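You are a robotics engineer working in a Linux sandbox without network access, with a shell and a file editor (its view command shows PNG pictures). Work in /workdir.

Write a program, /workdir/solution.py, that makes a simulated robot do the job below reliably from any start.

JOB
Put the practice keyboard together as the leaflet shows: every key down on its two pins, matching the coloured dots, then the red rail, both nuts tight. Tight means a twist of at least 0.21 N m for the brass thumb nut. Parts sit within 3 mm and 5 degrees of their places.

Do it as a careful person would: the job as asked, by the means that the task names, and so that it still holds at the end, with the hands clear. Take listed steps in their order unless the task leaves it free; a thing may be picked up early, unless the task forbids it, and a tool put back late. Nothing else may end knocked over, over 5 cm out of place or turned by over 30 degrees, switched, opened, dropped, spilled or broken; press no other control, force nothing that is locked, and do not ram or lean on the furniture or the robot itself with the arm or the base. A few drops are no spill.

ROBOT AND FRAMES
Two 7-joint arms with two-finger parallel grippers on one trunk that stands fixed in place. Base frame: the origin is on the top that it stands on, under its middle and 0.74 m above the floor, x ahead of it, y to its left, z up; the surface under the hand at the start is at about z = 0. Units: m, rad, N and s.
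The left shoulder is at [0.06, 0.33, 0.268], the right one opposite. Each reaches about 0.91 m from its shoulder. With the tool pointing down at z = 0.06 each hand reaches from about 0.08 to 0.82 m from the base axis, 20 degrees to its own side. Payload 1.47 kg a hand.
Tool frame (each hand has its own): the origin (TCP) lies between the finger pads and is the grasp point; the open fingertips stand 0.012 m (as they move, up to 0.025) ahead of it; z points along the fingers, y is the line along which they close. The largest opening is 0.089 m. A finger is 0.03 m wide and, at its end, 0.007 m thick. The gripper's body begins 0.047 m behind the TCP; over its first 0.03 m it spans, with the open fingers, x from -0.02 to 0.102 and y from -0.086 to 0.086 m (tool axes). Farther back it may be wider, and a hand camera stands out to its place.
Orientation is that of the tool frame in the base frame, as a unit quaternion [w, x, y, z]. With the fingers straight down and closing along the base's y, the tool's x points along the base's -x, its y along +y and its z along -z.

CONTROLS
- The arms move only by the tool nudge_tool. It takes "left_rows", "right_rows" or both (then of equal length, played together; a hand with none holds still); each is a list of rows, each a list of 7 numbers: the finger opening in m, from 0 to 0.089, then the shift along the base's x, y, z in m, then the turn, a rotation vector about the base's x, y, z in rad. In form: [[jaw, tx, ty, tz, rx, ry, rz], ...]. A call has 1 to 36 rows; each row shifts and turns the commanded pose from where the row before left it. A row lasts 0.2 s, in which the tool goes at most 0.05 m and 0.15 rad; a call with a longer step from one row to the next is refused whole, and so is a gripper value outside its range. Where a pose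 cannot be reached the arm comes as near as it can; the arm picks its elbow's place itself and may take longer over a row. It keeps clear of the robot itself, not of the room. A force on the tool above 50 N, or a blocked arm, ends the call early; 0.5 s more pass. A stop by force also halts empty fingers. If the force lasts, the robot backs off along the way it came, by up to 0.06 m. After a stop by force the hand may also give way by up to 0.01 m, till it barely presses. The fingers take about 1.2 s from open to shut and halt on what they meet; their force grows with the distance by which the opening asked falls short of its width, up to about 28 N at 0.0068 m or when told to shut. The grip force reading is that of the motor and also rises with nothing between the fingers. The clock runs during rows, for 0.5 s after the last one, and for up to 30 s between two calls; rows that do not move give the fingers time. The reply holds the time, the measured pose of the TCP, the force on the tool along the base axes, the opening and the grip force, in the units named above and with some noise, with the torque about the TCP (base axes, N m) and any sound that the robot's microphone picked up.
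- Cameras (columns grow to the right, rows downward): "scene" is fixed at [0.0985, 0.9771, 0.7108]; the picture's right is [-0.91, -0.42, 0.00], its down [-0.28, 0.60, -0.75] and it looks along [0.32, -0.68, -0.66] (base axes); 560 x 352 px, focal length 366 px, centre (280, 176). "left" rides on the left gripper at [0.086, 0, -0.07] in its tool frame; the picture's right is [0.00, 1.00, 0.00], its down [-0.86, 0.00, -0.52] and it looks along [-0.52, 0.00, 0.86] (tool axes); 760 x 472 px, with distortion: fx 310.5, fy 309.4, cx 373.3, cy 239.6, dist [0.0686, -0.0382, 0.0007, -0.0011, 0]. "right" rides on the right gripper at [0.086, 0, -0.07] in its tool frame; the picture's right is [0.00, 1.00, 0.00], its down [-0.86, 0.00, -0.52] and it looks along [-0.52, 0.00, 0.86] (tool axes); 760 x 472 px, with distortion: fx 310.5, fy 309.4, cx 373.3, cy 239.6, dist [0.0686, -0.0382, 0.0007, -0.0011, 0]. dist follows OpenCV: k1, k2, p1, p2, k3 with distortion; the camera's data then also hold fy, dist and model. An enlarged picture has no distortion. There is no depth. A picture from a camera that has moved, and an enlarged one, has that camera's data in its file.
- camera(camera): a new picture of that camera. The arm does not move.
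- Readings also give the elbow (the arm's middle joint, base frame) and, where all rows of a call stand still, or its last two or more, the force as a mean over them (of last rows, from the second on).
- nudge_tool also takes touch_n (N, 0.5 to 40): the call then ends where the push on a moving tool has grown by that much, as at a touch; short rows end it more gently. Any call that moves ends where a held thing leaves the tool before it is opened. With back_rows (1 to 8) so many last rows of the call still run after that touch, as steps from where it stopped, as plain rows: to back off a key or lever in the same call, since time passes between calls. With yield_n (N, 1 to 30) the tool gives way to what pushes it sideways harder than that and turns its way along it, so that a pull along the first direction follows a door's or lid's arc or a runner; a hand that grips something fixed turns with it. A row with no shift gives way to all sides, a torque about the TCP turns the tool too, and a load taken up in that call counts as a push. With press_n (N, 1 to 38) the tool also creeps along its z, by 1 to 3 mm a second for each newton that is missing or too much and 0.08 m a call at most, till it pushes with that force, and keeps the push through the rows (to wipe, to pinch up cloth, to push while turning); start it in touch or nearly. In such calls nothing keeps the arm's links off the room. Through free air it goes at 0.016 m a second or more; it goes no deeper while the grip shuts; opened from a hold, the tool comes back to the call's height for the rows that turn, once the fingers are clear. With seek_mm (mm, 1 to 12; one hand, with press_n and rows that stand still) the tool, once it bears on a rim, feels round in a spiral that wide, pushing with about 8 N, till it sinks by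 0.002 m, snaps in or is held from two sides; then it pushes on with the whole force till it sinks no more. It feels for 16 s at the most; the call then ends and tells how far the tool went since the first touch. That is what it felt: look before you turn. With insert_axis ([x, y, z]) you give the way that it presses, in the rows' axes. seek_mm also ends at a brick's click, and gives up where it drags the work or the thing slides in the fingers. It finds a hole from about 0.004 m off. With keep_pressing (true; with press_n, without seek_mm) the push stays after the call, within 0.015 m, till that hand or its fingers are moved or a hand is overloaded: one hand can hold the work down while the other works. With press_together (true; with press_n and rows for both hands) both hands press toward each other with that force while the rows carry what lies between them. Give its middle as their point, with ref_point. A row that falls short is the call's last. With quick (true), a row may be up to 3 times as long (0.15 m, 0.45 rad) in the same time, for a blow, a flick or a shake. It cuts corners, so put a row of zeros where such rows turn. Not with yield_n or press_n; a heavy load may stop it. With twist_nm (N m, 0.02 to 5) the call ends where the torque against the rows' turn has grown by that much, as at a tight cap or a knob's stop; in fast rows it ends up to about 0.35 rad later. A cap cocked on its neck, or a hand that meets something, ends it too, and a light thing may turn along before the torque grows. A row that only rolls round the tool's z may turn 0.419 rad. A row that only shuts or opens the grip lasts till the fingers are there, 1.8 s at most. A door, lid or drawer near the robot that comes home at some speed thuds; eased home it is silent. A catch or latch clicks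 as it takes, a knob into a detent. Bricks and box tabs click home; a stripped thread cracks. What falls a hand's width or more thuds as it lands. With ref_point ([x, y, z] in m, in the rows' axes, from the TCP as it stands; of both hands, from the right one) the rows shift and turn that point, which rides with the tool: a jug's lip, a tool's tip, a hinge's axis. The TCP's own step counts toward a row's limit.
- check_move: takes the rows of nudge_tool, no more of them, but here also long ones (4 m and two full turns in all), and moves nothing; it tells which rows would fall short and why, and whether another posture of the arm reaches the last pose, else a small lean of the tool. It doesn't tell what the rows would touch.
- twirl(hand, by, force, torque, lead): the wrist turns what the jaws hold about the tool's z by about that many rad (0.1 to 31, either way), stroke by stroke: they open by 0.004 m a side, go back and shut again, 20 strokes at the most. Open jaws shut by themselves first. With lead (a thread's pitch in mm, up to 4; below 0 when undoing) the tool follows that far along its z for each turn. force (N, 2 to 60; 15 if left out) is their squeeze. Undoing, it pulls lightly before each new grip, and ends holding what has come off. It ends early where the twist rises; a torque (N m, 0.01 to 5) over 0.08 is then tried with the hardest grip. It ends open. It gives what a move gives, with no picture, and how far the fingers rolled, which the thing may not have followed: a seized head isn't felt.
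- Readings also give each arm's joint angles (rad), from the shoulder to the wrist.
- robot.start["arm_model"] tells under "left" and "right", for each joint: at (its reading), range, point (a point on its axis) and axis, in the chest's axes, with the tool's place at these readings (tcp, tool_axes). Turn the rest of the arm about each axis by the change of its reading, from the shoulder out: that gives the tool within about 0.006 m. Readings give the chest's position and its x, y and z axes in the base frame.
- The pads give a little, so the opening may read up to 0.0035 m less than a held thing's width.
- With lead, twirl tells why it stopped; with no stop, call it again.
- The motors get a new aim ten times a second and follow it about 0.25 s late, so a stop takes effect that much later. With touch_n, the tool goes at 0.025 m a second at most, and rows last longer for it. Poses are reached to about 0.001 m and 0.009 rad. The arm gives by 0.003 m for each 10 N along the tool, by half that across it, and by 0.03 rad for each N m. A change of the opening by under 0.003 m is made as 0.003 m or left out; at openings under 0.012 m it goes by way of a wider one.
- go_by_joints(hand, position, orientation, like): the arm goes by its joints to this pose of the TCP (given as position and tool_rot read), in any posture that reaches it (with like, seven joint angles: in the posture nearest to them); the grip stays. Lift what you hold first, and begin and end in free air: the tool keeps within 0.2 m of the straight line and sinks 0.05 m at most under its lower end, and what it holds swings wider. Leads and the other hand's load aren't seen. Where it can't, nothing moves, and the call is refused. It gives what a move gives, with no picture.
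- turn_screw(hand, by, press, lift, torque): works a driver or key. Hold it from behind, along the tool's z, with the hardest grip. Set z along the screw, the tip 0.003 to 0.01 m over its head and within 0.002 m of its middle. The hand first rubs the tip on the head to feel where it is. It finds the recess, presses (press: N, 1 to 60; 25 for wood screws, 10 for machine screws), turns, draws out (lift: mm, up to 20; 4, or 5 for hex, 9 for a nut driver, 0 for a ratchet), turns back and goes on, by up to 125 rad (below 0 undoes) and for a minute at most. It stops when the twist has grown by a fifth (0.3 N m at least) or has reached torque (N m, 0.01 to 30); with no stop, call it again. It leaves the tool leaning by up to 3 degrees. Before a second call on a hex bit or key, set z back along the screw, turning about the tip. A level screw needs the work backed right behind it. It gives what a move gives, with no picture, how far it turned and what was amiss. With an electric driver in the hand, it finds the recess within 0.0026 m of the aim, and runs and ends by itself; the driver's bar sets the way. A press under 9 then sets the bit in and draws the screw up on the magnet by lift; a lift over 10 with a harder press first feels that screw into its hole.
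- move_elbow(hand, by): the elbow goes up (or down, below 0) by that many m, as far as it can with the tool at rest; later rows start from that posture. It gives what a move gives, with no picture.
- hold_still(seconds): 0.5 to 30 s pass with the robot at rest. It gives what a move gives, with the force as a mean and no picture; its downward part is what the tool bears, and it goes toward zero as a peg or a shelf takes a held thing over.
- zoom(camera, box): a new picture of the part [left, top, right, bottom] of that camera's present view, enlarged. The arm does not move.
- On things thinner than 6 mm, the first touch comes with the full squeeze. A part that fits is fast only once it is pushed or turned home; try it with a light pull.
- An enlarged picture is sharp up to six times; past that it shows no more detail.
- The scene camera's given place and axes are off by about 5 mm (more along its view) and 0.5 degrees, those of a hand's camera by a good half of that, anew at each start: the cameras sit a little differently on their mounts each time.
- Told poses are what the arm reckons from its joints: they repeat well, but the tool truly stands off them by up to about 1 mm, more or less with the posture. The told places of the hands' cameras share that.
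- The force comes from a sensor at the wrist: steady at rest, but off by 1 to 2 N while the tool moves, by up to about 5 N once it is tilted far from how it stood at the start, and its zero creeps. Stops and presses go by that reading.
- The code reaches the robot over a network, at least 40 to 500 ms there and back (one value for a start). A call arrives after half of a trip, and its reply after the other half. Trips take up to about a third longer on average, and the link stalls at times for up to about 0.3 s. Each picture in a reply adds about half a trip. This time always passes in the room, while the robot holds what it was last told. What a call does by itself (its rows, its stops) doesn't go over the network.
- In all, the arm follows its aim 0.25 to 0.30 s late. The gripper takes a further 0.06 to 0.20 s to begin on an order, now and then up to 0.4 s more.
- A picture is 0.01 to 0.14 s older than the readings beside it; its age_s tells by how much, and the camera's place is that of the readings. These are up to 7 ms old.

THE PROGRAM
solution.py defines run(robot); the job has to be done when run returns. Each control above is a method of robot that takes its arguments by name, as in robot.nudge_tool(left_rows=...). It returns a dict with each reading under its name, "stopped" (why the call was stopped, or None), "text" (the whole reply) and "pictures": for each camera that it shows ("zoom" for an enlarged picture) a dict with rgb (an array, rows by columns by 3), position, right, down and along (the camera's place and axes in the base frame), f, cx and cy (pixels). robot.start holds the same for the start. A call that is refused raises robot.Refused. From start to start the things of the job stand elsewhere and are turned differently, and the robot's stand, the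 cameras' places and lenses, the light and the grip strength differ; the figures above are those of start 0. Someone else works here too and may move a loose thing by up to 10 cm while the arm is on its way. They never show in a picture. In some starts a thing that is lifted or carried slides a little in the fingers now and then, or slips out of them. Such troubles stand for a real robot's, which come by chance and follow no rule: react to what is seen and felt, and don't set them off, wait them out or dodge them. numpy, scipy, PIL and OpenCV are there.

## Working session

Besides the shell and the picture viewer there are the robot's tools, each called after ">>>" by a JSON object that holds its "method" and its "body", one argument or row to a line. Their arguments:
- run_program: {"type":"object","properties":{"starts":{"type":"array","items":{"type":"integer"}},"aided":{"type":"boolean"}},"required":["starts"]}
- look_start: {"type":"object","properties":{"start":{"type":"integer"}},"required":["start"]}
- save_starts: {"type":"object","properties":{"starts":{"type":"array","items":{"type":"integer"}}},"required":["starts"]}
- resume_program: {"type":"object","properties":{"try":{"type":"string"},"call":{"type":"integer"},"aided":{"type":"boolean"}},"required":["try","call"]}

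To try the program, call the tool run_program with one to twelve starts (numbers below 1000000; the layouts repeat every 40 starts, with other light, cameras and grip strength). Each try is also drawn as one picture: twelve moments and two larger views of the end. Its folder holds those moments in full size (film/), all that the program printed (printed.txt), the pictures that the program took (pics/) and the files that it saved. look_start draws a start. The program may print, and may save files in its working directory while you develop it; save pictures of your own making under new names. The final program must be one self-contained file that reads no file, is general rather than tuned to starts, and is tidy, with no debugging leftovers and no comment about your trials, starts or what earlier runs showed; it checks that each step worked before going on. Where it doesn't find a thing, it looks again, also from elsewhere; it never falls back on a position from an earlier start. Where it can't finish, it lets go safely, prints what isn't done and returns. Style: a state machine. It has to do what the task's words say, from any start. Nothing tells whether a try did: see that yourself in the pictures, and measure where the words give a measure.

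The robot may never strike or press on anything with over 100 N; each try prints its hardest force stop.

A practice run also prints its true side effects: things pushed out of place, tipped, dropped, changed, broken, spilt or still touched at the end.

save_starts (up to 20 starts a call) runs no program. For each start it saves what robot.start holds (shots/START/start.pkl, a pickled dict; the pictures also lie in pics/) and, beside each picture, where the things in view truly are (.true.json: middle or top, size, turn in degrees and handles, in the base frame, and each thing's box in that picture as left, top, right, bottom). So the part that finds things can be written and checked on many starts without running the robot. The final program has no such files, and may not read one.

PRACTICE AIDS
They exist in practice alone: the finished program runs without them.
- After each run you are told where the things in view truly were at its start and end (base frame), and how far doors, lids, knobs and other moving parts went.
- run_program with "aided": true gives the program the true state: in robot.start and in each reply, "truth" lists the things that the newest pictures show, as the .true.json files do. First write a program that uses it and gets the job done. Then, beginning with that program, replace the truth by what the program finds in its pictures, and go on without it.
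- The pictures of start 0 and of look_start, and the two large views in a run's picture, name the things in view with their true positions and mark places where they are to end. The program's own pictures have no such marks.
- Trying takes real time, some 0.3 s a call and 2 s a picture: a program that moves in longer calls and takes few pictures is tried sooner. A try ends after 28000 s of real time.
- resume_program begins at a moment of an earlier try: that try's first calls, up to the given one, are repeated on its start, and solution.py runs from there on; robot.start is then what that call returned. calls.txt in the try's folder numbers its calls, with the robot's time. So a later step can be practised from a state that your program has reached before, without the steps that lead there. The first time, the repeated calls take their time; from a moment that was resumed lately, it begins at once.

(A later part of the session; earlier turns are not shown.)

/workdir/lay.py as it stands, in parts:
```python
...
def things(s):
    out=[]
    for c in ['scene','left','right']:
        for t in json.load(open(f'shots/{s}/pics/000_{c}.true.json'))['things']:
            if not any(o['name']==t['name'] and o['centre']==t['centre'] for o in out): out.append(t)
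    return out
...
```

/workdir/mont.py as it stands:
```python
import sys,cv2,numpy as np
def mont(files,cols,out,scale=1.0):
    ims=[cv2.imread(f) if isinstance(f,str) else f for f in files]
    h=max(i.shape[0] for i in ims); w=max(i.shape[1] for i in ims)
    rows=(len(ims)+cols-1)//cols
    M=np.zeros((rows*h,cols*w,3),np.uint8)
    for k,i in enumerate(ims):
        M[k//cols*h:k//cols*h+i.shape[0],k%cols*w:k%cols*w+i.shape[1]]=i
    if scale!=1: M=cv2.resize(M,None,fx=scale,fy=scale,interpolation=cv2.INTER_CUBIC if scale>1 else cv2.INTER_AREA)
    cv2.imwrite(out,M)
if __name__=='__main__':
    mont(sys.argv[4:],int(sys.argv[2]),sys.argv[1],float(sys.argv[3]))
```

```bash
cd /workdir && sed -n 320,600p src/f_machine.py; cat x_log.py x_dropper.py hs.py dev.py
```

```text
        self.leads = []
        if self.missing() - self.unfound:
            return State.SURVEY
        astray = sorted((seen for seen in self.loose if seen.astray), key=lambda seen: -seen.middle[2])
        for parts in [*([seen] for seen in astray), [seen for seen in self.loose if seen.kind == step.kind]]:
            plan = self.best_plan(parts, self.arms)
            if plan is not None:
                self.plan = plan
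                plan.arm.unwind()
                return State.GRASP if plan.part.astray else State.LOCATE
        return State.SURVEY

    def hunt(self):
        """Looks from four sides at a place where a missing part may lie, any way up and on top of anything."""
        place = self.leads.pop()
        self.use(min(self.arms, key=lambda arm: abs(np.linalg.norm(place[:2] - arm.shoulder) - 0.42)))
        arm, views = self.arm, []
        arm.jaw = OPEN
        arm.unwind()
        for turn in 0.7 + 0.25 * np.sin(2.0 * self.visits[State.HUNT]) + np.arange(4) * 1.45:
            arm.follow(arm.route(arm.lookout(place, arm.polar(pose(place))[1] + turn * arm.side, 0.13, 0.35)))
            views.append(arm.look())
        near = [seen for seen in self.loose if np.linalg.norm((seen.middle - place)[:2]) < 0.2]
        self.loose = [seen for seen in self.loose if seen not in near]
        self.loose += filter(None, (confirm_upright(views, seen) for seen in near))
        cells = np.linalg.norm((TABLE_CELLS - place)[..., :2], axis=-1) < 0.22
        while self.missing():
            seen = self.find_missing(views, cells, self.missing())
            if seen.colour < BORNE_OUT or seen.count < 0.1 * len(SHAPES[seen.kind].skin):
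                break
            self.loose.append(confirm_upright(views, seen) or seen)
        return State.CHOOSE

    def locate(self):
        """Looks at the chosen part and its neighbours from close by, and from elsewhere if it is not there."""
        arm, expected = self.arm, self.plan.part
        arm.jaw = OPEN
        self.loose.remove(expected)
        for turn, back, height in ((0, 0.06, 0.26), (0.8, 0.1, 0.45)):
            arm.follow(arm.route(arm.lookout(expected.pose[:3, 3], heading(self.plan.hand) + turn, back, height)))
            view = arm.look()
            found = self.take_stock(view, [expected.kind], expected.pose[:2, 3], 0.28)
            if not self.missing()[expected.kind]:
                break
        near = [seen for seen in found if apart(seen.pose, expected.pose) < 0.02]
        if not near:
            self.leads.append(expected.middle)
            return State.CHOOSE
        part = near[0]
        self.loose = [seen for seen in self.loose if seen.kind != part.kind or apart(seen.pose, part.pose) > 0.018]
        for other in self.loose:
            if apart(other.pose, part.pose) < 0.25 and not other.astray:
                seen = refit(view, other.kind, flat(other.pose), reach=7 * MM)
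                if seen.share > 0.6 and seen.count > 40:
                    other.pose = seen.pose
        self.loose.append(part)
        plan = self.best_plan([part], [arm])
        if plan is None:
            return State.CHOOSE
        self.plan = plan
        return State.GRASP

    def grasp(self):
        """Grips the part. One that is missed more than once is looked for afresh."""
        arm, plan = self.arm, self.plan
        self.failed.append(plan.hand)
        if not self.close_on_part():
            arm.grip(max(arm.opening + 0.004 * (arm.jaw == 0), plan.opening))
            arm.withdraw()
            if plan.part.astray or len(self.failed) > 1:
                self.lose(plan.part)
            return State.CHOOSE
        self.failed.pop()
        self.loose.remove(plan.part)
        self.held = inverse(plan.grasp.hand)
        if plan.seat is not None:
            return State.CARRY
        return State.HANDOVER if plan.grasp.quarter and plan.part.kind != "nut" else State.SHIFT

    def close_on_part(self):
        """Goes down to the part, checks its place once more if it is to be fitted, and shuts the fingers."""
        arm, plan = self.arm, self.plan
        hover = backed(plan.hand, HOVER)
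        arm.jaw = plan.opening
        arm.travel(raised(hover, max(CARRY_HEIGHT - hover[2, 3], 0.04)))
        if arm.feel(hover) > 0.002:
            return False
        if plan.seat is not None:
            seen = refit(arm.look(), plan.part.kind, flat(plan.part.pose), reach=3 * MM)
            if seen.share < 0.5 or seen.colour < 0.2 or seen.ends < 0.4 or apart(seen.pose, plan.part.pose) > 0.004:
                return False
            plan.part.pose = flat(seen.pose)
        if arm.feel(plan.hand) > (0.004 if plan.part.astray else 0.002):
            return False
        arm.grip(0)
        return abs(arm.opening - plan.grasp.width) < 0.004

    def handover(self):
        """Rights a toppled part by a quarter turn: it is held out aslant, and the other hand takes it by its next face."""
        giver, plan, given = self.arm, self.plan, self.plan.grasp
        taker = next(arm for arm in self.arms if arm is not giver)
        way = -np.copysign(1, given.along)
        taken = Grasp(plan.part.kind, given.along + 0.11 * way, given.quarter - np.sign(given.quarter), np.pi * (way > 0))
        between = pose(roll=-(given.quarter + taken.quarter) * np.pi / 4) @ pose((-(given.along + taken.along) / 2, 0, 0))
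        where = max((pose(MEETING, yaw) @ between for yaw in (0, np.pi)),
                    key=lambda option: (option @ given.hand)[1, 2] * giver.side)
        self.lift()
        giver.travel(where @ given.hand, self.load())
        taker.jaw = taken.width + 0.035
        taker.travel(backed(where @ taken.hand, 0.09))
        if taker.feel(where @ taken.hand) < 0.004:
            taker.grip(0)
        passed = taker.jaw == 0 and abs(taker.opening - taken.width) < 0.005
        if passed:
            self.arm, self.held, plan.arm, plan.grasp = taker, inverse(taken.hand), taker, taken
        free = giver if passed else taker
        free.grip(free.opening + 0.025)
        free.withdraw(0.09)
        self.use(self.arm)
        return State.HANDOVER if passed and taken.quarter else State.SHIFT

    def shift(self):
        """Sets the part down at a free spot. A nut that is held on its rim is leant over, so that it falls flat."""
        arm, kind, grasp = self.arm, self.plan.part.kind, self.plan.grasp
        lying = pose(roll=-grasp.quarter * (np.pi / 2 - 0.7 * (kind == "nut")))
        lying = raised(lying, -apply(lying, SHAPES[kind].corners)[:, 2].min())
        spot = self.free_spot(lying @ grasp.hand)
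        self.lift()
        arm.travel(raised(spot @ lying @ grasp.hand, 0.12), self.load())
        if not grasp.quarter:
            self.see_held(arm.look())
        arm.feel(raised(spot @ lying, -0.001) @ inverse(self.held))
        self.let_go()
        self.loose.append(Sighting(kind, spot))
        if grasp.quarter:
            self.lose(self.loose[-1])
        arm.withdraw()
        return State.CHOOSE

    def carry(self):
        """Brings the part over the frame and measures both in one picture."""
        arm, kind, again = self.arm, self.step.kind, self.visits[State.CARRY] - 1
        hand = self.plan.seat @ self.plan.grasp.hand
        place = (-0.04, 0.6 * hand[1, 3] + 0.03 * np.sin(2.0 * again), 0.27)
        self.lift()
        arm.travel(self.frame @ camera_over(place, heading(hand), 0.4), self.load())
        view = arm.look()
        if not self.holds_part() or not self.see_held(view):
            return State.RECOVER
        if not self.see_frame(view, [(SHAPES[kind], view.hand @ self.held)]):
            self.find_frame()
            return State.CARRY
        return State.LOWER

    def lower(self):
        """Lowers the part on its pins or studs, circling over their tips where the fit is close."""
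        arm, kind, again = self.arm, self.step.kind, self.visits[State.LOWER] - 1
        goal = self.release_pose()
        tips = (STUD_TIP_Z if kind in ("rail", "nut") else PIN_TIP_Z) * MM - goal[2, 3]
        snags, radius, lean, ends = [(tips - 0.004, tips + 0.002)], again % 5 * 0.45 * MM, 0, [(0, 0, 0)]
        if kind == "rail":
            snags, radius = [(tips - 0.007, tips + 0.005)], 0.7 * MM + radius / 2
            lean, ends = -0.03 * np.sign(self.plan.grasp.along), grid((-0.105, 0.105), 0, 0)
        elif kind == "nut":
            radius += 0.6 * MM
        else:
            snags, ends = snags + [(0, 0.007)], grid((-0.105, 0), 0, 0)
        top = snags[0][1]
        arm.move(self.frame @ raised(goal, top + 0.004) @ pose(pitch=lean) @ inverse(self.held))
        if not self.see_held(arm.look()):
            return State.RECOVER
        goal = self.release_pose()
        way = [self.frame @ part @ inverse(self.held) for part in descent(goal, top, snags, radius, lean)]
        arm.follow(way, touch_n=TOUCH + 2 * (radius > 0))
        view = arm.look()
        if not self.holds_part():
            return State.RECOVER
        seen = self.see_held(view)
        self.short = short = (apply(inverse(self.frame) @ view.hand @ self.held, ends) - apply(goal, ends))[:, 2].max()
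        if not seen or short > (0.005 if kind == "rail" else 0.003 if kind != "nut" else 0.004):
            arm.move(raised(arm.aim, top + 0.01), 0.01)
            return State.SHIFT if again % 5 == 4 else State.CARRY
        if kind == "nut":
            self.screw = pose((arm.aim @ self.held)[:3, 3] + (0, 0, self.plan.grasp.hand[2, 3]))
            return State.TIGHTEN
        return State.RELEASE

    def tighten(self):
        """Screws the nut down stroke by stroke, till two strokes in a row end at the twist asked for."""
        arm, lowest = self.arm, self.step.seat[2, 3] + self.plan.grasp.hand[2, 3]
        bearing = arm.polar(self.screw)[1] + 0.15 * arm.side
        yaws = np.linspace(*sorted((bearing, 1.75 * arm.side), reverse=True), 20)
        if self.held is None:
            arm.jaw = self.plan.opening
            arm.travel(raised(self.screw @ pose(yaw=yaws[0]), 0.04))
            arm.feel(self.screw @ pose(yaw=yaws[0]))
        stops = 0
        for _ in range(MOST_STROKES):
            self.let_go()
            arm.move(self.screw @ pose(yaw=yaws[0]))
            arm.grip(0)
            if abs(arm.opening - self.plan.grasp.width) > 0.004:
                self.leads.append(self.screw[:3, 3])
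                self.screw = None
                return State.RECOVER
            sunk = np.minimum(PITCH * (yaws[0] - yaws) / (2 * np.pi), max(self.screw[2, 3] - lowest, 0))
            arm.follow([self.screw @ pose((0, 0, -z), yaw) for yaw, z in zip(yaws[1:], sunk[1:])], twist_nm=TIGHT)
            self.screw = raised(self.screw, -np.interp(-heading(arm.hand), -yaws, sunk))
            stops = stops + 1 if "torque" in (arm.reply["stopped"] or "") else 0
            if stops == 2:
                return State.RELEASE
        self.let_go()
        return State.FINISH

    def release(self):
        self.let_go()
        self.arm.withdraw()
        return State.INSPECT

    def inspect(self):
        """Looks whether the part lies in its seat. If three views do not show it there, it is fitted anew."""
        arm, step, again = self.arm, self.step, (self.visits[State.INSPECT] - 1) % 3
        y = step.seat[1, 3]
        aside = 0.4 * y if step.kind in ("rail", "nut") else y - np.copysign(0.11, y)
        yaw = heading(self.plan.seat @ self.plan.grasp.hand) + (0, 0.4, -0.4)[again]
        arm.rise_to(0.14)
        arm.travel(self.frame @ camera_over((-0.045, aside, 0.27 + 0.02 * again), yaw, 0.4))
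        view = arm.look()
        if not self.see_frame(view, [(SHAPES[step.kind], self.frame @ step.seat)]):
            self.find_frame()
            return State.INSPECT
        seat = self.frame @ step.seat
        seen = refit(view, step.kind, seat, SEATED, screens=self.screens())
        points = SHAPES[step.kind].corners
        self.off = off = np.abs(apply(inverse(seat) @ seen.pose, points) - points).max(0)
        step.fitted = seen.share > 0.6 and seen.colour > 0.2 and off.max() < 0.003
        if step.fitted:
            self.screw = None
            return State.CHOOSE
        if again < 2:
            return State.INSPECT
        self.leads.append(seat[:3, 3])
        return State.CHOOSE if self.screw is None else State.TIGHTEN

    def recover(self):
        """After a move that was stopped or a part that is not where it was: backs off and takes stock."""
        arm = self.arm
        arm.grip(arm.jaw)
        if self.held is not None and not self.holds_part():
            self.leads.append(apply(arm.hand @ self.held, SHAPES[self.plan.part.kind].middle))
            self.held = None
        if self.held is None:
            arm.grip(min(max(arm.opening + 0.004, 0.015), OPEN))
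        arm.follow(arm.line(raised(arm.aim, max(CARRY_HEIGHT - arm.aim[2, 3], 0.03)), 0.02))
        self.use(arm)
        arm.unwind(self.load())
        if self.held is not None:
            return State.SHIFT if self.plan.seat is None or self.visits[State.RECOVER] % 2 == 0 else State.CARRY
        if self.screw is not None:
            return State.TIGHTEN
        return State.CHOOSE if all(arm.calibrated for arm in self.arms) else State.SURVEY

    def finish(self):
        """Puts down what is still held, takes the hands away and tells what is not done."""
        try:
            if self.held is not None and self.holds_part():
                self.shift()
            for arm in self.arms:
                self.park(arm)
        except (Halted, self.robot.Refused):
            print("A hand could not be moved clear.")
        for step in self.steps:
            if not step.fitted:
                print(f"Not done: {step.name}")


def run(robot):
    Assembly(robot).run()

import time
np.set_printoptions(suppress=True,linewidth=200,precision=2)
def f6(T): v=step_between(np.eye(4),T); return "["+" ".join(f"{x*1e3:.1f}" for x in v[:3])+" | "+" ".join(f"{x*1e3:.0f}" for x in v[3:])+"]"
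def rpy(T): return np.degrees(Rotation.from_matrix(T[:3,:3]).as_euler('ZYX')).round(0)
def extra(r): return [l for l in r['text'].split('\n') if not l.startswith(('left_','right_','chest','t:','truth','stops so far','stopped in','left joints','right joints'))]
LOG=open('log.txt','w')
def log(*a): print(*a,file=LOG,flush=True)
class Counting:
    def __init__(s,r): s.r=r; s.n=0; s.p=0; s.start=r.start; s.Refused=r.Refused; s.t=0; s.truth=None; s.grip=0
    def __getattr__(s,name):
        f=getattr(s.r,name)
        def g(**k):
            s.n+=1
            try: out=f(**k)
            except s.Refused as e: log('      ! REFUSED',name,e); raise
            s.t=out.get('t',s.t); s.grip=max(s.grip,out.get('left_gripper_force',0),out.get('right_gripper_force',0))
            if name=='camera':
                s.p+=1; s.truth=out.get('truth')
                for t in s.truth or []:
                    key=(t['name'],tuple(np.round(np.array(t['centre'])*100)),round(t['tilt']/10))
                    if t['tilt']>=3 and key not in SEEN and CUR[1].held is None and 'leaflet' not in t['name']: SEEN.add(key); log('      ? tilted',s.p+2,t['name'],t['centre'],t['yaw'],t['tilt'])
            if name=='check_move' and 'every row is in reach' not in out: log('      ~ check',out['text'][:170].replace('\n',' '))
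            if name=='go_by_joints': log('      ~ joints',np.round(out[k['hand']+'_joint angles'],1))
            if name not in('camera','zoom','check_move') and (extra(out) or out['stopped']): log('      !',s.n,name,(out['stopped'] or '').split('; the comm')[0][:110],[e[:200] for e in extra(out)],np.round(out[CUR[1].arm.name+'_position'],3))
            return out
        return g
def _wrap():
    global refit,detect,search,find_mount_error,find_anyhow
    r0,d0,s0,m0,a0=refit,detect,search,find_mount_error,find_anyhow; quiet=[0]
    def say(w,kind,guess,s): log(f'    p{CUR[0].p+2} {w} {kind} {f6(inverse(guess)@s.pose)} sh {s.share:.2f} e {s.ends:.2f} n {s.count} col {s.colour:.2f}')
    def refit(view,kind,guess,*a,**k):
        s=r0(view,kind,guess,*a,**k)
        if not quiet[0] and not (SEQ and SEQ[-1] in('locate','hunt')): say('fit',kind,guess,s)
        return s
    def search(view,kind,guess,*a,**k):
        quiet[0]+=1; s=s0(view,kind,guess,*a,**k); quiet[0]-=1; say('search',kind,guess,s); return s
    def find_anyhow(views,kind,points):
        s=a0(views,kind,points); log(f'    p{CUR[0].p+2} anyhow {kind}',(s.middle*1e3).round(0),rpy(s.pose),f'{s.colour:.2f} {s.count:.0f}'); return s
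    def find_mount_error(*a):
        out=m0(*a); log('    mount',out[0]*1e3,f6(out[1]),out[2],len(a[0])); return out
    def detect(view,kind,centre=None,radius=.5,*a,**k):
        quiet[0]+=1; out=d0(view,kind,centre,radius,*a,**k); quiet[0]-=1
        if centre is not None: log(f'    p{CUR[0].p+2} detect {kind}',' ; '.join(f'{f6(s.pose)} {s.share:.2f} {s.count} {s.colour:.2f}' for s in out[:6] if s.share>.4))
        return out
    for st in State:
        def mk(f,name):
            def g(self):
                a=self.arm; SEQ.append(name)
                log(f'{name} call {self.robot.n} t {self.robot.t}',self.step.name,a.name,'elbow z',a.reading('elbow')[2],a.reading('joint angles').round(1))
                if name=='hunt':
                    import pickle; pickle.dump(dict(p=self.robot.p+3,loose=[(s.kind,s.pose,s.astray) for s in self.loose],frame=self.frame,lead=self.leads[-1],fit=[s.fitted for s in self.steps],foreign=self.foreign,mount={b.name:b.mount_error for b in self.arms}),open(f'hunt{self.robot.n}.pkl','wb'))
                out=f(self); a=self.arm
                if name=='survey': log('    '+' ; '.join(f'{s.kind} {s.pose[0,3]:.3f} {s.pose[1,3]:.3f} {np.degrees(heading(s.pose)):.0f} {s.share:.2f} {s.colour:.2f}' for s in self.loose))
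                if name in('survey','hunt'): log('    missing',dict(self.missing()),'astray',[s.kind for s in self.loose if s.astray])
                if name in('choose','locate') and out in(State.LOCATE,State.GRASP): p=self.plan; g=p.grasp; log(f'    plan {p.part.kind} {p.arm.name} cost {p.cost:.2f} open {p.opening:.4f} w {g.width:.4f} along {g.along:.3f} q {g.quarter} pitch {g.pitch}',p.hand[:3,3].round(3)*1e3,rpy(p.hand),'SHIFT' if p.seat is None else '')
                if name in('lower','grasp','carry','tighten','handover','shift'): log('    F',a.reading('force'),a.reading('ft_torque'),'w',a.opening,'held',f6(self.plan.grasp.hand@self.held) if self.held is not None else '',f'short {getattr(self,"short",0)*1e3:.1f}' if name=='lower' else '',out.name)
                if name=='inspect': log('    off',getattr(self,'off',0)*1e3,out.name)
                return out
            return g
        setattr(Assembly,st.name.lower(),mk(getattr(Assembly,st.name.lower()),st.name.lower()))
CUR=[];SEQ=[];SEEN=set()
_wrap()
def run(robot):
    r=Counting(robot); CUR.append(r); A=Assembly(r); CUR.append(A); t=time.time(); A.run()
    print('fitted',sum(s.fitted for s in A.steps),{k[:4]:v for k,v in Counter(SEQ).items()},'grip',r.grip,f'real {time.time()-t:.0f} cpu {time.process_time():.0f}')
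RNG=[]; DROPPED=set()
def _dropper():
    c0=Assembly.carry
    def carry(self):
        if not RNG: RNG.append(np.random.default_rng(int(abs(self.frame[0,3])*1e6)))
        r=RNG[0]; arm=self.arm
        if self.step.name in DROPPED: return c0(self)
        DROPPED.add(self.step.name)
        if r.random()>(0.7 if self.step.kind in('rail','nut') else DROP): return c0(self)
        SEQ.append('drop')
        if r.random()<.65: arm.move(raised(arm.aim,r.uniform(.04,.13))@pose(roll=r.uniform(-.35,.35)))
        else:
            self.lift(); hand=self.plan.seat@self.plan.grasp.hand
            way=arm.route(self.frame@camera_over((-.04,.6*hand[1,3],.27),heading(hand),.4),self.load()); arm.follow(way[:max(1,int(r.uniform(.2,1)*len(way)))])
        log('      ! DROP',self.robot.n,self.step.name,(arm.hand[:3,3]*1e3).round(0)); arm.grip(arm.opening+.012); arm.jaw=0
        return State.RECOVER
    Assembly.carry=carry
DROP=.35
_dropper()
import sys,re
run=sys.argv[1]; a,b=(int(x) for x in sys.argv[2:4]) if len(sys.argv)>3 else (0,10**6)
L=open(f'runs/{run}/log.txt').read().split('\n'); st=''
for n,l in enumerate(L):
    if l and l[0]!=' ': st=l.split()[0]; head=' '.join(l.split()[:3])
    if not a<=n+1<=b: continue
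    t=None
    if 'DROP' in l or 'tilted' in l or 'anyhow' in l or ('missing' in l and st=='hunt') or ('plan' in l and 'SHIFT' in l) or '~' in l: t=l
    elif l.startswith('      !') and not('as much as was asked' in l and st in('shift','lower')) and 'torque grew' not in l: t=l
    elif l.startswith('    F') and (st in('handover',) or st=='grasp' and 'CHOOSE' in l): t=' '.join(l.split()[-1:])+' '+l[l.index(' w '):][:12]
    elif l.startswith('    off') and 'CHOOSE' not in l: t=l
    if t: print(n+1,head,re.sub(r' +',' ',t.strip().replace('nudge_tool ','').replace('the force on the tool changed by as much as was asked','TOUCH').replace('hand out of reach, approached as far as the arm can','OOR'))[:200])
import glob,sys,json,pickle,types,numpy as np,cv2
def build(extra=''):
    return ''.join(open(f).read() for f in sorted(glob.glob('/workdir/src/[a-y]_*.py')))+extra
S=types.ModuleType('S'); sys.modules['S']=S; exec(compile(build(),'sol','exec'),S.__dict__)
def loadpic(f):
    if f.endswith('.pkl'): return pickle.load(open(f,'rb'))
    p=json.load(open(f[:-4]+'.json')); p['rgb']=cv2.imread(f)[...,::-1].copy(); return p
def view(f,opening=.0888,mount=np.zeros(6)):
    p=loadpic(f); T=np.eye(4); T[:3,:3]=S.Rotation.from_matrix(np.array([p['right'],p['down'],p['along']]).T).as_matrix(); T[:3,3]=p['position']
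    COH=S.pose((-0.086,0,0.07),pitch=-0.545)@np.array([[0,1,0,0],[1,0,0,0],[0,0,-1,0],[0,0,0,1]],float)
    return S.View(p,T@S.inverse(COH),opening,np.array(mount,float))
def f6(T): v=S.step_between(np.eye(4),T); return "["+" ".join(f"{x*1e3:.2f}" for x in v[:3])+" | "+" ".join(f"{x*1e3:.1f}" for x in v[3:])+"]"
def pics(run): return sorted(glob.glob(f'/workdir/runs/{run}/pics/*.png'))
def draw(view,items,scale=2,mask=False):
    im=cv2.resize(np.clip(view.rgb,0,255).astype(np.uint8)[...,::-1],None,fx=scale,fy=scale,interpolation=cv2.INTER_CUBIC)
    if mask:
        m=cv2.resize(view.clear.astype(np.uint8),None,fx=scale,fy=scale,interpolation=cv2.INTER_NEAREST)==0; im[m]=im[m]//2+np.array([0,0,90],np.uint8)
    for kind,P in items:
        rim,at,*_=S.edge_candidates(view,S.SHAPES[kind],S.inverse(view.camera)@P,.001,[])
        for u,v in at: cv2.circle(im,(int(((u+.5)*scale-.5)*16),int(((v+.5)*scale-.5)*16)),16,(255,0,255),-1,cv2.LINE_AA,4)
    return im
if __name__=='__main__':
    open('/workdir/solution.py','w').write(build(open(sys.argv[1]).read() if len(sys.argv)>1 else ''))
```

```bash
cd /workdir && python3 hs.py 028_start3 | cut -c1-190 | head -90; cat t12.py
```

```text
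2 survey call 0 ~ joints [ 0.4 -0.7 -0.1 2.2 -0. 1.6 -2.3]
3 survey call 0 ~ joints [ 0.4 -0.7 -0.1 2.2 -0. 1.6 -2.3]
60 choose call 77 ~ joints [ 0.4 -0.7 -0.1 2.2 -0. 1.6 -2.3]
91 grasp call 105 ! DROP 112 white key E [382. 10. 172.]
95 hunt call 116 ? tilted 39 white e key [0.32, 0.005, 0.064] -84.0 39
96 hunt call 116 p42 anyhow E [322. 6. 64.] [ 1. -6. 37.] 0.36 1007
97 hunt call 116 p42 anyhow rail [161. -11. 13.] [ 88. -0. -56.] 0.01 11
98 hunt call 116 p42 anyhow rail [164. -5. 15.] [-92. 1. 48.] 0.08 102
99 hunt call 116 missing {'rail': 1} astray ['E']
102 survey call 127 p50 anyhow E [320. 6. 63.] [ 0. -6. 39.] 0.38 956
103 survey call 127 p50 anyhow black [ 308. -388. 18.] [-7. -0. -6.] 0.61 1018
109 hunt call 145 ~ joints [ 0.4 -0.7 -0.1 2.2 -0. 1.6 -2.3]
110 hunt call 145 p54 anyhow E [ 416. -411. 14.] [171. 1. -4.] -0.08 -214
111 hunt call 145 p54 anyhow black [ 308. -390. 17.] [-8. -0. 1.] 0.22 430
112 hunt call 145 p54 anyhow E [ 350. -568. 15.] [-38. 0. 158.] -0.08 -123
113 hunt call 145 missing {'E': 1} astray []
116 hunt call 155 ~ joints [ 0.5 -0.7 -0.1 2.2 -0.1 1.6 -2.3]
117 hunt call 155 p58 anyhow E [321. 7. 60.] [ 1. -5. 35.] 0.35 988
118 hunt call 155 missing {} astray ['E']
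120 choose call 167 plan E right cost 1.72 open 0.0309 w 0.0129 along -0.003 q 0 pitch 0 [327. -12. 79.] [ 1. -5. 35.] SHIFT
158 grasp call 209 ! DROP 215 white key F [ 383. -310. 110.]
162 hunt call 219 p71 anyhow F [ 316. -493. 19.] [ -0. -2. -131.] 0.10 173
163 hunt call 219 missing {'F': 1} astray []
166 survey call 227 ~ joints [ 0.4 -0.7 -0.1 2.2 -0. 1.6 -2.3]
167 survey call 227 ~ joints [ 0.4 -0.7 -0.1 2.2 -0. 1.6 -2.3]
172 choose call 250 ~ joints [ 0.4 -0.7 -0.1 2.2 -0. 1.6 -2.3]
181 carry call 259 ! 260 stopped in row 4 (right hand): the held thing left the tool [] [ 0.38 -0.29 0.17]
185 hunt call 263 ? tilted 82 white f key [0.343, -0.279, 0.011] -2.0 90
186 hunt call 263 p85 anyhow F [ 340. -280. 13.] [ -2. -0. -83.] 0.60 1386
187 hunt call 263 missing {} astray ['F']
189 choose call 271 ~ joints [ 0.4 -0.7 -0.1 2.2 -0. 1.6 -2.3]
190 choose call 271 plan F right cost 1.83 open 0.0400 w 0.0220 along -0.003 q 1 pitch 0 [ 348. -283. 31.] [-2. -0. 7.] SHIFT
194 handover call 277 SHIFT w 0.0129 he
252 grasp call 336 ! DROP 342 white key A [ 434. -217. 94.]
256 hunt call 346 p104 anyhow A [ 388. -213. 12.] [-1. -0. 5.] 0.23 594
257 hunt call 346 missing {} astray []
277 inspect call 370 ! 372 ['right OOR: row 4 (row 4: joint 1 at its end (1 is at the shoulder); short by 0.005 m and 0.017 rad)'] [0.37 0.1 0.17]
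279 recover call 372 ! 375 ['right OOR: row 2 (row 2: joint 1 at its end (1 is at the shoulder); short by 0.015 m and 0.0 rad)'] [0.37 0.1 0.19]
280 recover call 372 ~ joints [ 0.4 -0.7 -0.1 2.2 -0. 1.6 -2.3]
283 survey call 377 ~ joints [ 0.5 -0.7 -0.2 2.2 -0.1 1.6 -2.3]
284 survey call 377 p117 anyhow A [523. 261. 118.] [ 63. 58. 146.] -0.11 -45
290 survey call 397 ~ joints [ 0.4 -0.7 -0.1 2.2 -0. 1.6 -2.3]
291 survey call 397 ~ joints [ 0.4 -0.7 -0.1 2.2 -0. 1.6 -2.3]
292 survey call 397 p125 anyhow A [ 283. -380. 13.] [ 170. -0. -177.] 0.24 332
293 survey call 397 p125 anyhow black [ 306. -387. 18.] [-8. -0. -3.] 0.62 954
299 hunt call 419 ~ joints [ 0.5 -0.7 -0.2 2.2 -0.1 1.6 -2.3]
300 hunt call 419 p129 anyhow A [ 285. -385. 12.] [172. 0. 176.] -0.12 -200
301 hunt call 419 p129 anyhow black [ 311. -390. 17.] [-8. -0. 0.] 0.20 409
302 hunt call 419 p129 anyhow A [ 289. -385. 12.] [172. 0. 175.] -0.58 -837
303 hunt call 419 missing {'A': 1} astray []
306 hunt call 429 ~ joints [ 0.4 -0.7 -0.1 2.2 -0. 1.6 -2.3]
307 hunt call 429 p133 anyhow A [ 343. -582. 201.] [114. 32. 25.] -0.29 -131
308 hunt call 429 missing {'A': 1} astray []
311 survey call 439 ~ joints [ 0.4 -0.7 -0.1 2.2 -0. 1.6 -2.3]
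312 survey call 439 p141 anyhow A [368. 17. 30.] [ 172. 9. -179.] -0.07 -76
318 survey call 460 ~ joints [ 0.4 -0.7 -0.1 2.2 -0. 1.6 -2.3]
319 survey call 460 p149 anyhow A [527. 237. 109.] [-103. -46. 112.] -0.19 -126
325 survey call 480 ~ joints [ 0.4 -0.7 -0.1 2.2 -0. 1.6 -2.3]
326 survey call 480 ~ joints [ 0.4 -0.7 -0.1 2.2 -0. 1.6 -2.3]
327 survey call 480 p157 anyhow A [367. 21. 27.] [-12. -6. 170.] 0.00 3
333 hunt call 502 ~ joints [ 0.4 -0.7 -0.1 2.2 -0. 1.6 -2.3]
334 hunt call 502 p161 anyhow A [366. -1. 41.] [ 2. -0. -1.] 0.08 190
335 hunt call 502 missing {'A': 1} astray []
338 survey call 513 p169 anyhow A [ 285. -377. 17.] [ 168. -2. -175.] 0.23 312
339 survey call 513 p169 anyhow black [ 305. -388. 17.] [-8. -0. -4.] 0.65 1064
345 hunt call 531 p173 anyhow A [ 287. -385. 11.] [171. 0. 178.] -0.10 -156
346 hunt call 531 p173 anyhow black [ 306. -389. 17.] [-7. -0. -1.] 0.24 491
347 hunt call 531 p173 anyhow A [ 286. -385. 12.] [172. 1. 174.] -0.57 -813
348 hunt call 531 missing {'A': 1} astray []
351 hunt call 539 ~ joints [ 0.4 -0.7 -0.1 2.2 -0. 1.6 -2.3]
352 hunt call 539 p177 anyhow A [ 270. -465. 14.] [ 91. 2. -164.] -0.38 -467
353 hunt call 539 missing {'A': 1} astray []
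356 survey call 549 ~ joints [ 0.4 -0.6 -0.1 2.2 -0. 1.6 -2.4]
357 survey call 549 ~ joints [ 0.4 -0.6 -0.1 2.2 -0. 1.6 -2.3]
358 survey call 549 p185 anyhow A [373. 16. 29.] [172. 2. 177.] -0.05 -54
364 survey call 572 ~ joints [ 0.4 -0.7 -0.1 2.2 -0. 1.6 -2.3]
365 survey call 572 p193 anyhow A [359. 17. 33.] [173. 7. 172.] -0.05 -62
371 survey call 592 ~ joints [ 0.4 -0.6 -0.1 2.2 -0. 1.6 -2.3]
372 survey call 592 ~ joints [ 0.4 -0.6 -0.1 2.2 -0. 1.6 -2.4]
373 survey call 592 p201 anyhow A [537. 182. 137.] [ -97. -40. -155.] -0.29 -156
379 survey call 614 ~ joints [ 0.4 -0.7 -0.1 2.2 -0. 1.6 -2.4]
380 survey call 614 p209 anyhow A [367. 17. 24.] [ 171. 5. -179.] -0.04 -43
386 survey call 634 ~ joints [ 0.4 -0.7 -0.1 2.2 -0. 1.6 -2.4]
387 survey call 634 p217 anyhow A [ 335. -392. 14.] [-9. 1. 60.] 0.20 306
388 survey call 634 p217 anyhow black [ 307. -387. 18.] [-8. -0. -6.] 0.64 971
394 hunt call 654 ~ joints [ 0.5 -0.7 -0.2 2.2 -0.1 1.6 -2.3]
395 hunt call 654 p221 anyhow A [ 288. -384. 11.] [ 172. 1. -174.] -0.10 -162
396 hunt call 654 p221 anyhow black [ 308. -391. 19.] [-9. -1. 5.] 0.20 410
397 hunt call 654 p221 anyhow A [ 267. -464. 16.] [ 92. 2. -162.] -0.39 -487
398 hunt call 654 missing {'A': 1} astray []
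from dev import *
from mont import mont
import re,time
class Fake:
    def __init__(s,st): s.start=st; s.Refused=RuntimeError
def overlay(v,seen,scale=2,half=110):
    im=cv2.resize(np.clip(v.rgb,0,255).astype(np.uint8)[...,::-1],None,fx=scale,fy=scale,interpolation=cv2.INTER_CUBIC)
    sh=S.SHAPES[seen.kind]
    for lo,hi in sh.boxes:
        c=np.array(S.grid(*zip(lo,hi))); px=(v.pixels(S.apply(S.inverse(v.camera)@seen.pose,c))+.5)*scale-.5
        for i in range(8):
            for b in(1,2,4):
                if i&b==0: cv2.line(im,tuple((px[i]*16).astype(int)),tuple((px[i|b]*16).astype(int)),(0,255,0) if i&1 and (i|b)&1 else (255,0,255),1,cv2.LINE_AA,4)
    u=v.pixels(S.apply(S.inverse(v.camera),seen.middle)); u=np.clip(u,half,np.array([760,472])-half).astype(int)
    return im[(u[1]-half)*scale:(u[1]+half)*scale,(u[0]-half)*scale:(u[0]+half)*scale]
def rpy(T): return np.degrees(S.Rotation.from_matrix(T[:3,:3]).as_euler('ZYX')).round(1)
if __name__=='__main__':
  ims=[]
  for st,line,nfit in((1,182,5),(2,71,1),(7,360,12),(9,224,7)):
    run=f'025_start{st}'; L=open(f'runs/{run}/log.txt').read().split('\n'); P=pics(run)
    m=[np.array(re.search(r'\[(.*?)\]',l).group(1).split(),float)*1e-3 for l in L if 'mount' in l]; mount={'right':m[0],'left':m[1]}
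    last=max(int(x) for l in L[:line] for x in re.findall(r'^    p(\d+) ',l))
    A=S.Assembly(Fake(pickle.load(open(f'shots/{st}/start.pkl','rb'))))
    def survey(first):
        A.loose=[]; V=[view(f,mount=mount[f.split('_')[-1][:-4]]) for f in P[first:first+8]]
        for v in V: A.take_stock(v,['dots',*A.needed()])
        A.frame=([S.flat(s.pose) for s in A.loose if s.kind=='dots']+[A.frame])[0]; A.loose=[s for s in A.loose if s.kind!='dots']; return V
    survey(3); A.map_table()
    for s in A.steps[:nfit]: s.fitted=True
    first=next(i for i in range(last+1,len(P)) if abs(loadpic(P[i])['position'][2]-.46)<.004 and abs(loadpic(P[i+1])['position'][2]-.46)<.004)
    V=survey(first); print(run,A.missing(),[(s.kind,round(s.share,2),round(s.colour,2)) for s in A.loose if s.share<.82])
    for kind in [*A.missing(),'nut','rail']:
        t=time.time(); seen=A.find_missing(V,A.viewed,[kind]); print('  ',kind,seen.middle.round(4),rpy(seen.pose),f'{seen.colour:.2f} {seen.count:.0f} {time.time()-t:.1f}s')
        if kind in A.missing() or seen.count>200:
            for v in sorted(V,key=lambda v:np.linalg.norm(v.pixels(S.apply(S.inverse(v.camera),seen.middle))-(380,200)))[:2 if kind in A.missing() else 1]: ims.append(overlay(v,seen,2,95))
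  mont(ims,4,'v/a.png')
```

```bash
cd /workdir && sed -n '1,8p;92,122p;158,171p;252,292p' runs/028_start3/log.txt | cut -c1-420; python3 -c "
from lay import things
for t in things(3): print(t)
" | cut -c1-200
```

```text
survey call 0 t 0 white key C left elbow z 0.538 [ 0.9 -0.6 -0.3  2.2 -0.2  1.5 -2.5]
      ~ joints [ 0.4 -0.7 -0.1  2.2 -0.   1.6 -2.3]
      ~ joints [ 0.4 -0.7 -0.1  2.2 -0.   1.6 -2.3]
    black 0.431 -0.152 178 1.00 0.98 ; A 0.395 -0.218 -0 1.00 0.97 ; C 0.455 -0.262 -3 0.99 0.97 ; E 0.348 -0.118 0 0.99 0.97 ; top C 0.330 0.364 -3 0.99 0.97 ; black 0.362 0.405 0 0.99 0.97 ; B 0.339 0.436 0 0.99 0.96 ; nut 0.089 -0.116 0 0.95 0.98 ; F 0.352 -0.319 -1 0.96 0.97 ; black 0.369 0.314 1 0.95 0.98 ; nut 0.057 0.221 -0 0.93 0.98 ; black 0.318 -0.400 -8 0.92 0.98 ; rail 0.165 -0.014 88 0.94 0.96 ; black 0.
    missing {} astray []
calibrate call 24 t 52.0 white key C right elbow z 0.5611 [-0.7  0.  -0.7  1.6  0.1  1.8 -2.9]
    p11 search frame [4.7 -6.4 2.5 | -2 9 -1] sh 0.78 e 0.68 n 388 col 0.94
    p11 fit frame [0.1 0.0 0.4 | -1 -0 0] sh 0.81 e 0.72 n 388 col 0.94
recover call 113 t 208.8 white key E right elbow z 0.5419 [ 0.7  0.2 -0.   1.9  0.2  1.3 -2.5]
choose call 116 t 213.4 white key E right elbow z 0.545 [ 0.7  0.2 -0.   1.9  0.2  1.3 -2.5]
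hunt call 116 t 213.4 white key E right elbow z 0.545 [ 0.7  0.2 -0.   1.9  0.2  1.3 -2.5]
      ? tilted 39 white e key [0.32, 0.005, 0.064] -84.0 39
    p42 anyhow E [322.   6.  64.] [ 1. -6. 37.] 0.36 1007
    p42 anyhow rail [161. -11.  13.] [ 88.  -0. -56.] 0.01 11
    p42 anyhow rail [164.  -5.  15.] [-92.   1.  48.] 0.08 102
    missing {'rail': 1} astray ['E']
choose call 127 t 234.2 white key E left elbow z 0.5648 [ 0.9 -0.2 -0.1  2.2 -0.2  1.3  2.2]
survey call 127 t 234.2 white key E left elbow z 0.5648 [ 0.9 -0.2 -0.1  2.2 -0.2  1.3  2.2]
    p50 anyhow E [320.   6.  63.] [ 0. -6. 39.] 0.38 956
    p50 anyhow black [ 308. -388.   18.] [-7. -0. -6.] 0.61 1018
    black 0.432 -0.151 178 1.00 0.98 ; A 0.396 -0.217 -0 1.00 0.97 ; top C 0.334 0.367 -3 1.00 0.97 ; B 0.344 0.439 0 0.99 0.96 ; black 0.368 0.237 0 0.97 0.98 ; black 0.367 0.409 0 0.97 0.98 ; F 0.345 -0.310 -1 0.97 0.97 ; nut 0.090 -0.114 0 0.95 0.98 ; rail 0.159 -0.006 -92 0.92 0.96 ; black 0.368 0.324 0 0.90 0.98 ; nut 0.059 0.225 0 0.95 0.91 ; G 0.322 0.202 -1 1.00 0.81
    missing {'E': 1, 'black': 1} astray []
calibrate call 145 t 284.5 white key E right elbow z 0.5609 [-0.7 -0.  -0.7  1.6  0.1  1.8 -2.9]
choose call 145 t 284.5 white key E right elbow z 0.5609 [-0.7 -0.  -0.7  1.6  0.1  1.8 -2.9]
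hunt call 145 t 284.5 white key E right elbow z 0.5609 [-0.7 -0.  -0.7  1.6  0.1  1.8 -2.9]
      ~ joints [ 0.4 -0.7 -0.1  2.2 -0.   1.6 -2.3]
    p54 anyhow E [ 416. -411.   14.] [171.   1.  -4.] -0.08 -214
    p54 anyhow black [ 308. -390.   17.] [-8. -0.  1.] 0.22 430
    p54 anyhow E [ 350. -568.   15.] [-38.   0. 158.] -0.08 -123
    missing {'E': 1} astray []
choose call 155 t 311.7 white key E right elbow z 0.469 [-1.1 -1.   0.5  2.6  0.3  1.4  1.2]
hunt call 155 t 311.7 white key E right elbow z 0.469 [-1.1 -1.   0.5  2.6  0.3  1.4  1.2]
      ~ joints [ 0.5 -0.7 -0.1  2.2 -0.1  1.6 -2.3]
    p58 anyhow E [321.   7.  60.] [ 1. -5. 35.] 0.35 988
    missing {} astray ['E']
choose call 167 t 346.0 white key E left elbow z 0.5649 [ 1.1 -0.2 -0.3  2.2 -0.2  1.3  1.9]
    plan E right cost 1.72 open 0.0309 w 0.0129 along -0.003 q 0 pitch 0 [327. -12.  79.] [ 1. -5. 35.] SHIFT
grasp call 171 t 358.8 white key E right elbow z 0.528 [ 0.  -0.6 -0.7  2.  -0.4  1.6 -2.4]
    F [-0.9  3.   2.1] [-0.01 -0.16  0.1 ] w 0.0129 held [0.0 0.0 0.0 | 0 0 0]  SHIFT
      ! DROP 215 white key F [ 383. -310.  110.]
recover call 216 t 458.5 white key F right elbow z 0.529 [ 0.9 -0.6 -1.1  2.7 -0.3  0.7 -3. ]
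choose call 219 t 463.3 white key F right elbow z 0.5002 [ 0.9 -0.8 -1.   2.6 -0.4  1.  -2.8]
hunt call 219 t 463.3 white key F right elbow z 0.5002 [ 0.9 -0.8 -1.   2.6 -0.4  1.  -2.8]
    p71 anyhow F [ 316. -493.   19.] [  -0.   -2. -131.] 0.10 173
    missing {'F': 1} astray []
choose call 227 t 475.3 white key F right elbow z 0.5012 [-0.6 -0.8  0.4  2.5  0.1  1.4  1.8]
survey call 227 t 475.3 white key F right elbow z 0.5012 [-0.6 -0.8  0.4  2.5  0.1  1.4  1.8]
      ~ joints [ 0.4 -0.7 -0.1  2.2 -0.   1.6 -2.3]
      ~ joints [ 0.4 -0.7 -0.1  2.2 -0.   1.6 -2.3]
    black 0.431 -0.149 178 1.00 0.98 ; A 0.396 -0.215 -0 1.00 0.97 ; top C 0.335 0.367 -3 1.00 0.97 ; black 0.369 0.237 0 0.99 0.98 ; black 0.368 0.409 0 0.97 0.98 ; B 0.344 0.439 0 0.98 0.97 ; black 0.310 -0.389 -8 0.96 0.98 ; nut 0.091 -0.114 0 0.95 0.98 ; nut 0.059 0.225 -0 0.95 0.98 ; black 0.368 0.323 0 0.95 0.98 ; rail 0.160 -0.006 -92 0.92 0.96 ; F 0.346 -0.294 -1 1.00 0.81 ; G 0.322 0.202 -1 1.00 0.81
    missing {} astray []
calibrate call 250 t 537.5 white key F right elbow z 0.561 [-0.7 -0.  -0.7  1.6  0.1  1.8 -2.9]
choose call 250 t 537.5 white key F right elbow z 0.561 [-0.7 -0.  -0.7  1.6  0.1  1.8 -2.9]
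      ! DROP 342 white key A [ 434. -217.   94.]
recover call 343 t 721.8 white key A right elbow z 0.5631 [ 1.  -0.1 -0.8  2.5  0.   0.6 -2.9]
choose call 346 t 727.0 white key A right elbow z 0.562 [ 1.  -0.3 -0.7  2.4 -0.2  0.9 -2.7]
hunt call 346 t 727.0 white key A right elbow z 0.562 [ 1.  -0.3 -0.7  2.4 -0.2  0.9 -2.7]
    p104 anyhow A [ 388. -213.   12.] [-1. -0.  5.] 0.23 594
    missing {} astray []
choose call 354 t 738.5 white key A right elbow z 0.5498 [-0.  -0.5  0.3  2.4 -0.   1.3  2. ]
    plan A right cost 0.54 open 0.0192 w 0.0122 along 0.038 q 0 pitch 0.0 [ 436. -214.   37.] [-1. -0. -0.] 
locate call 354 t 738.5 white key A right elbow z 0.5498 [-0.  -0.5  0.3  2.4 -0.   1.3  2. ]
    p105 detect A [397.9 -213.8 0.0 | -0 -0 -9] 1.00 148 0.97
    plan A right cost 0.54 open 0.0192 w 0.0122 along 0.038 q 0 pitch 0.0 [ 436. -214.   37.] [-1. -0. -0.] 
grasp call 356 t 751.0 white key A right elbow z 0.5441 [ 1.8 -0.4 -1.4  2.2 -0.2  1.3 -2.6]
    p106 fit A [-0.1 0.3 0.1 | -0 -0 0] sh 1.00 e 1.00 n 90 col 0.68
    F [-0.2  0.8  0.5] [-0.14  0.02  0.01] w 0.0119 held [0.0 0.0 0.0 | 0 0 0]  CARRY
carry call 361 t 762.4 white key A right elbow z 0.5351 [ 2.2 -0.4 -2.   2.5 -0.6  0.6 -2.4]
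    p107 search A [0.1 0.6 0.5 | -0 -4 -1] sh 0.84 e 1.00 n 58 col 0.67
    p107 search dots [0.2 -0.8 0.5 | 0 0 2] sh 0.84 e 0.70 n 90 col 0.00
    p107 fit frame [0.1 -0.4 0.4 | 0 0 -2] sh 0.73 e 0.66 n 199 col 0.00
    F [-0.3  0.7 -0.3] [-0.11 -0.08  0.03] w 0.0119 held [0.1 0.6 0.5 | -0 -4 -1]  LOWER
lower call 364 t 766.9 white key A right elbow z 0.49 [ 3.  -0.6 -2.   1.8 -0.3  1.4 -2.1]
    p108 search A [-0.1 0.2 0.6 | -0 6 -1] sh 0.98 e 1.00 n 58 col 0.51
    p109 search A [-0.3 0.1 0.0 | -0 2 -1] sh 0.98 e 1.00 n 58 col 0.68
    F [-0.1  3.4  0.4] [-0.02 -0.04 -0.1 ] w 0.0119 held [-0.2 0.9 1.1 | 0 3 -2] short 2.4 RELEASE
release call 368 t 771.9 white key A right elbow z 0.5112 [ 2.9 -0.5 -2.1  2.2 -0.7  0.8 -1.9]
inspect call 370 t 774.9 white key A right elbow z 0.525 [ 2.7 -0.4 -1.9  2.2 -0.6  0.9 -2. ]
      ! 372 nudge_tool  ['right hand out of reach, approached as far as the arm can: row 4 (row 4: joint 1 at its end (1 is at the shoulder); short by 0.005 m and 0.017 rad)'] [0.37 0.1  0.17]
recover call 372 t 777.6 white key A right elbow z 0.385 [ 3.1 -1.2 -1.6  1.5 -0.8  1.6 -1.8]
      ! 375 nudge_tool  ['right hand out of reach, approached as far as the arm can: row 2 (row 2: joint 1 at its end (1 is at the shoulder); short by 0.015 m and 0.0 rad)'] [0.37 0.1  0.19]
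      ~ joints [ 0.4 -0.7 -0.1  2.2 -0.   1.6 -2.3]
choose call 377 t 786.7 white key A right elbow z 0.532 [ 0.4 -0.7 -0.1  2.2 -0.   1.6 -2.3]
survey call 377 t 786.7 white key A right elbow z 0.532 [ 0.4 -0.7 -0.1  2.2 -0.   1.6 -2.3]
      ~ joints [ 0.5 -0.7 -0.2  2.2 -0.1  1.6 -2.3]
    p117 anyhow A [523. 261. 118.] [ 63.  58. 146.] -0.11 -45
    black 0.432 -0.151 178 1.00 0.98 ; top C 0.335 0.367 -3 1.00 0.97 ; black 0.367 0.409 0 0.99 0.97 ; B 0.344 0.440 0 0.99 0.97 ; black 0.310 -0.389 -8 0.97 0.98 ; nut 0.091 -0.114 0 0.98 0.97 ; nut 0.060 0.225 -0 0.95 0.98 ; black 0.368 0.323 0 0.93 0.98 ; rail 0.160 -0.006 88 0.93 0.96 ; black 0.368 0.238 -0 0.83 0.97
    missing {'A': 1} astray []
calibrate call 397 t 834.2 white key A right elbow z 0.561 [-0.7 -0.  -0.7  1.6  0.1  1.8 -2.9]
choose call 397 t 834.2 white key A right elbow z 0.561 [-0.7 -0.  -0.7  1.6  0.1  1.8 -2.9]
survey call 397 t 834.2 white key A right elbow z 0.561 [-0.7 -0.  -0.7  1.6  0.1  1.8 -2.9]
      ~ joints [ 0.4 -0.7 -0.1  2.2 -0.   1.6 -2.3]
      ~ joints [ 0.4 -0.7 -0.1  2.2 -0.   1.6 -2.3]
    p125 anyhow A [ 283. -380.   13.] [ 170.   -0. -177.] 0.24 332
{'name': 'key frame', 'centre': [0.36, 0.033, 0.042], 'size': [0.226, 0.3, 0.083], 'yaw': -88.0, 'tilt': 0, 'foot_top_z': [0.0, 0.083], 'box': [256, 111, 361, 227]}
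{'name': 'white c key', 'centre': [0.444, -0.266, 0.011], 'size': [0.022, 0.27, 0.022], 'yaw': -93.0, 'tilt': 0, 'foot_top_z': [0.0, 0.022], 'box': [356, 79, 397, 150]}
{'name': 'white d key', 'centre': [0.318, 0.28, 0.011], 'size': [0.022, 0.27, 0.022], 'yaw': -93.0, 'tilt': 0, 'foot_top_z': [0.0, 0.022], 'box': [220, 172, 255, 256]}
{'name': 'white e key', 'centre': [0.34, -0.114, 0.011], 'size': [0.022, 0.27, 0.022], 'yaw': -90.0, 'tilt': 0, 'foot_top_z': [0.0, 0.022], 'box': [329, 120, 372, 196]}
{'name': 'white f key', 'centre': [0.334, -0.315, 0.011], 'size': [0.022, 0.27, 0.022], 'yaw': -91.0, 'tilt': 0, 'foot_top_z': [0.0, 0.022], 'box': [382, 100, 429, 173]}
{'name': 'white g key', 'centre': [0.312, 0.2, 0.011], 'size': [0.022, 0.27, 0.022], 'yaw': -91.0, 'tilt': 0, 'foot_top_z': [0.0, 0.022], 'box': [243, 165, 282, 246]}
{'name': 'white a key', 'centre': [0.385, -0.216, 0.011], 'size': [0.022, 0.27, 0.022], 'yaw': -90.0, 'tilt': 0, 'foot_top_z': [0.0, 0.022], 'box': [350, 98, 394, 171]}
{'name': 'white b key', 'centre': [0.334, 0.444, 0.011], 'size': [0.022, 0.27, 0.022], 'yaw': -90.0, 'tilt': 0, 'foot_top_z': [0.0, 0.022], 'box': [168, 189, 185, 230]}
{'name': 'white top c key', 'centre': [0.324, 0.367, 0.011], 'size': [0.022, 0.27, 0.022], 'yaw': -93.0, 'tilt': 0, 'foot_top_z': [0.0, 0.022]}
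{'name': 'black key', 'centre': [0.366, 0.237, 0.017], 'size': [0.012, 0.219, 0.034], 'yaw': -90.0, 'tilt': 0, 'foot_top_z': [0.0, 0.034], 'box': [228, 162, 259, 226]}
{'name': 'black key', 'centre': [0.366, 0.323, 0.017], 'size': [0.012, 0.219, 0.034], 'yaw': -90.0, 'tilt': 0, 'foot_top_z': [0.0, 0.034]}
{'name': 'black key', 'centre': [0.366, 0.408, 0.017], 'size': [0.012, 0.219, 0.034], 'yaw': -90.0, 'tilt': 0, 'foot_top_z': [0.0, 0.034], 'box': [176, 183, 190, 214]}
{'name': 'black key', 'centre': [0.433, -0.151, 0.017], 'size': [0.012, 0.219, 0.034], 'yaw': 88.0, 'tilt': 0, 'foot_top_z': [0.0, 0.034], 'box': [330, 99, 362, 159]}
{'name': 'black key', 'centre': [0.309, -0.39, 0.017], 'size': [0.012, 0.219, 0.034], 'yaw': -98.0, 'tilt': 0, 'foot_top_z': [0.0, 0.034], 'box': [413, 103, 445, 164]}
{'name': 'key stop rail', 'centre': [0.159, -0.008, 0.007], 'size': [0.226, 0.022, 0.014], 'yaw': -92.0, 'tilt': 0, 'foot_top_z': [0.0, 0.014], 'box': [309, 203, 380, 239]}
{'name': 'brass thumb nut', 'centre': [0.059, 0.223, 0.008], 'size': [0.028, 0.027, 0.016], 'yaw': -127.0, 'tilt': 0, 'foot_top_z': [0.0, 0.016], 'box': [285, 278, 294, 286]}
```

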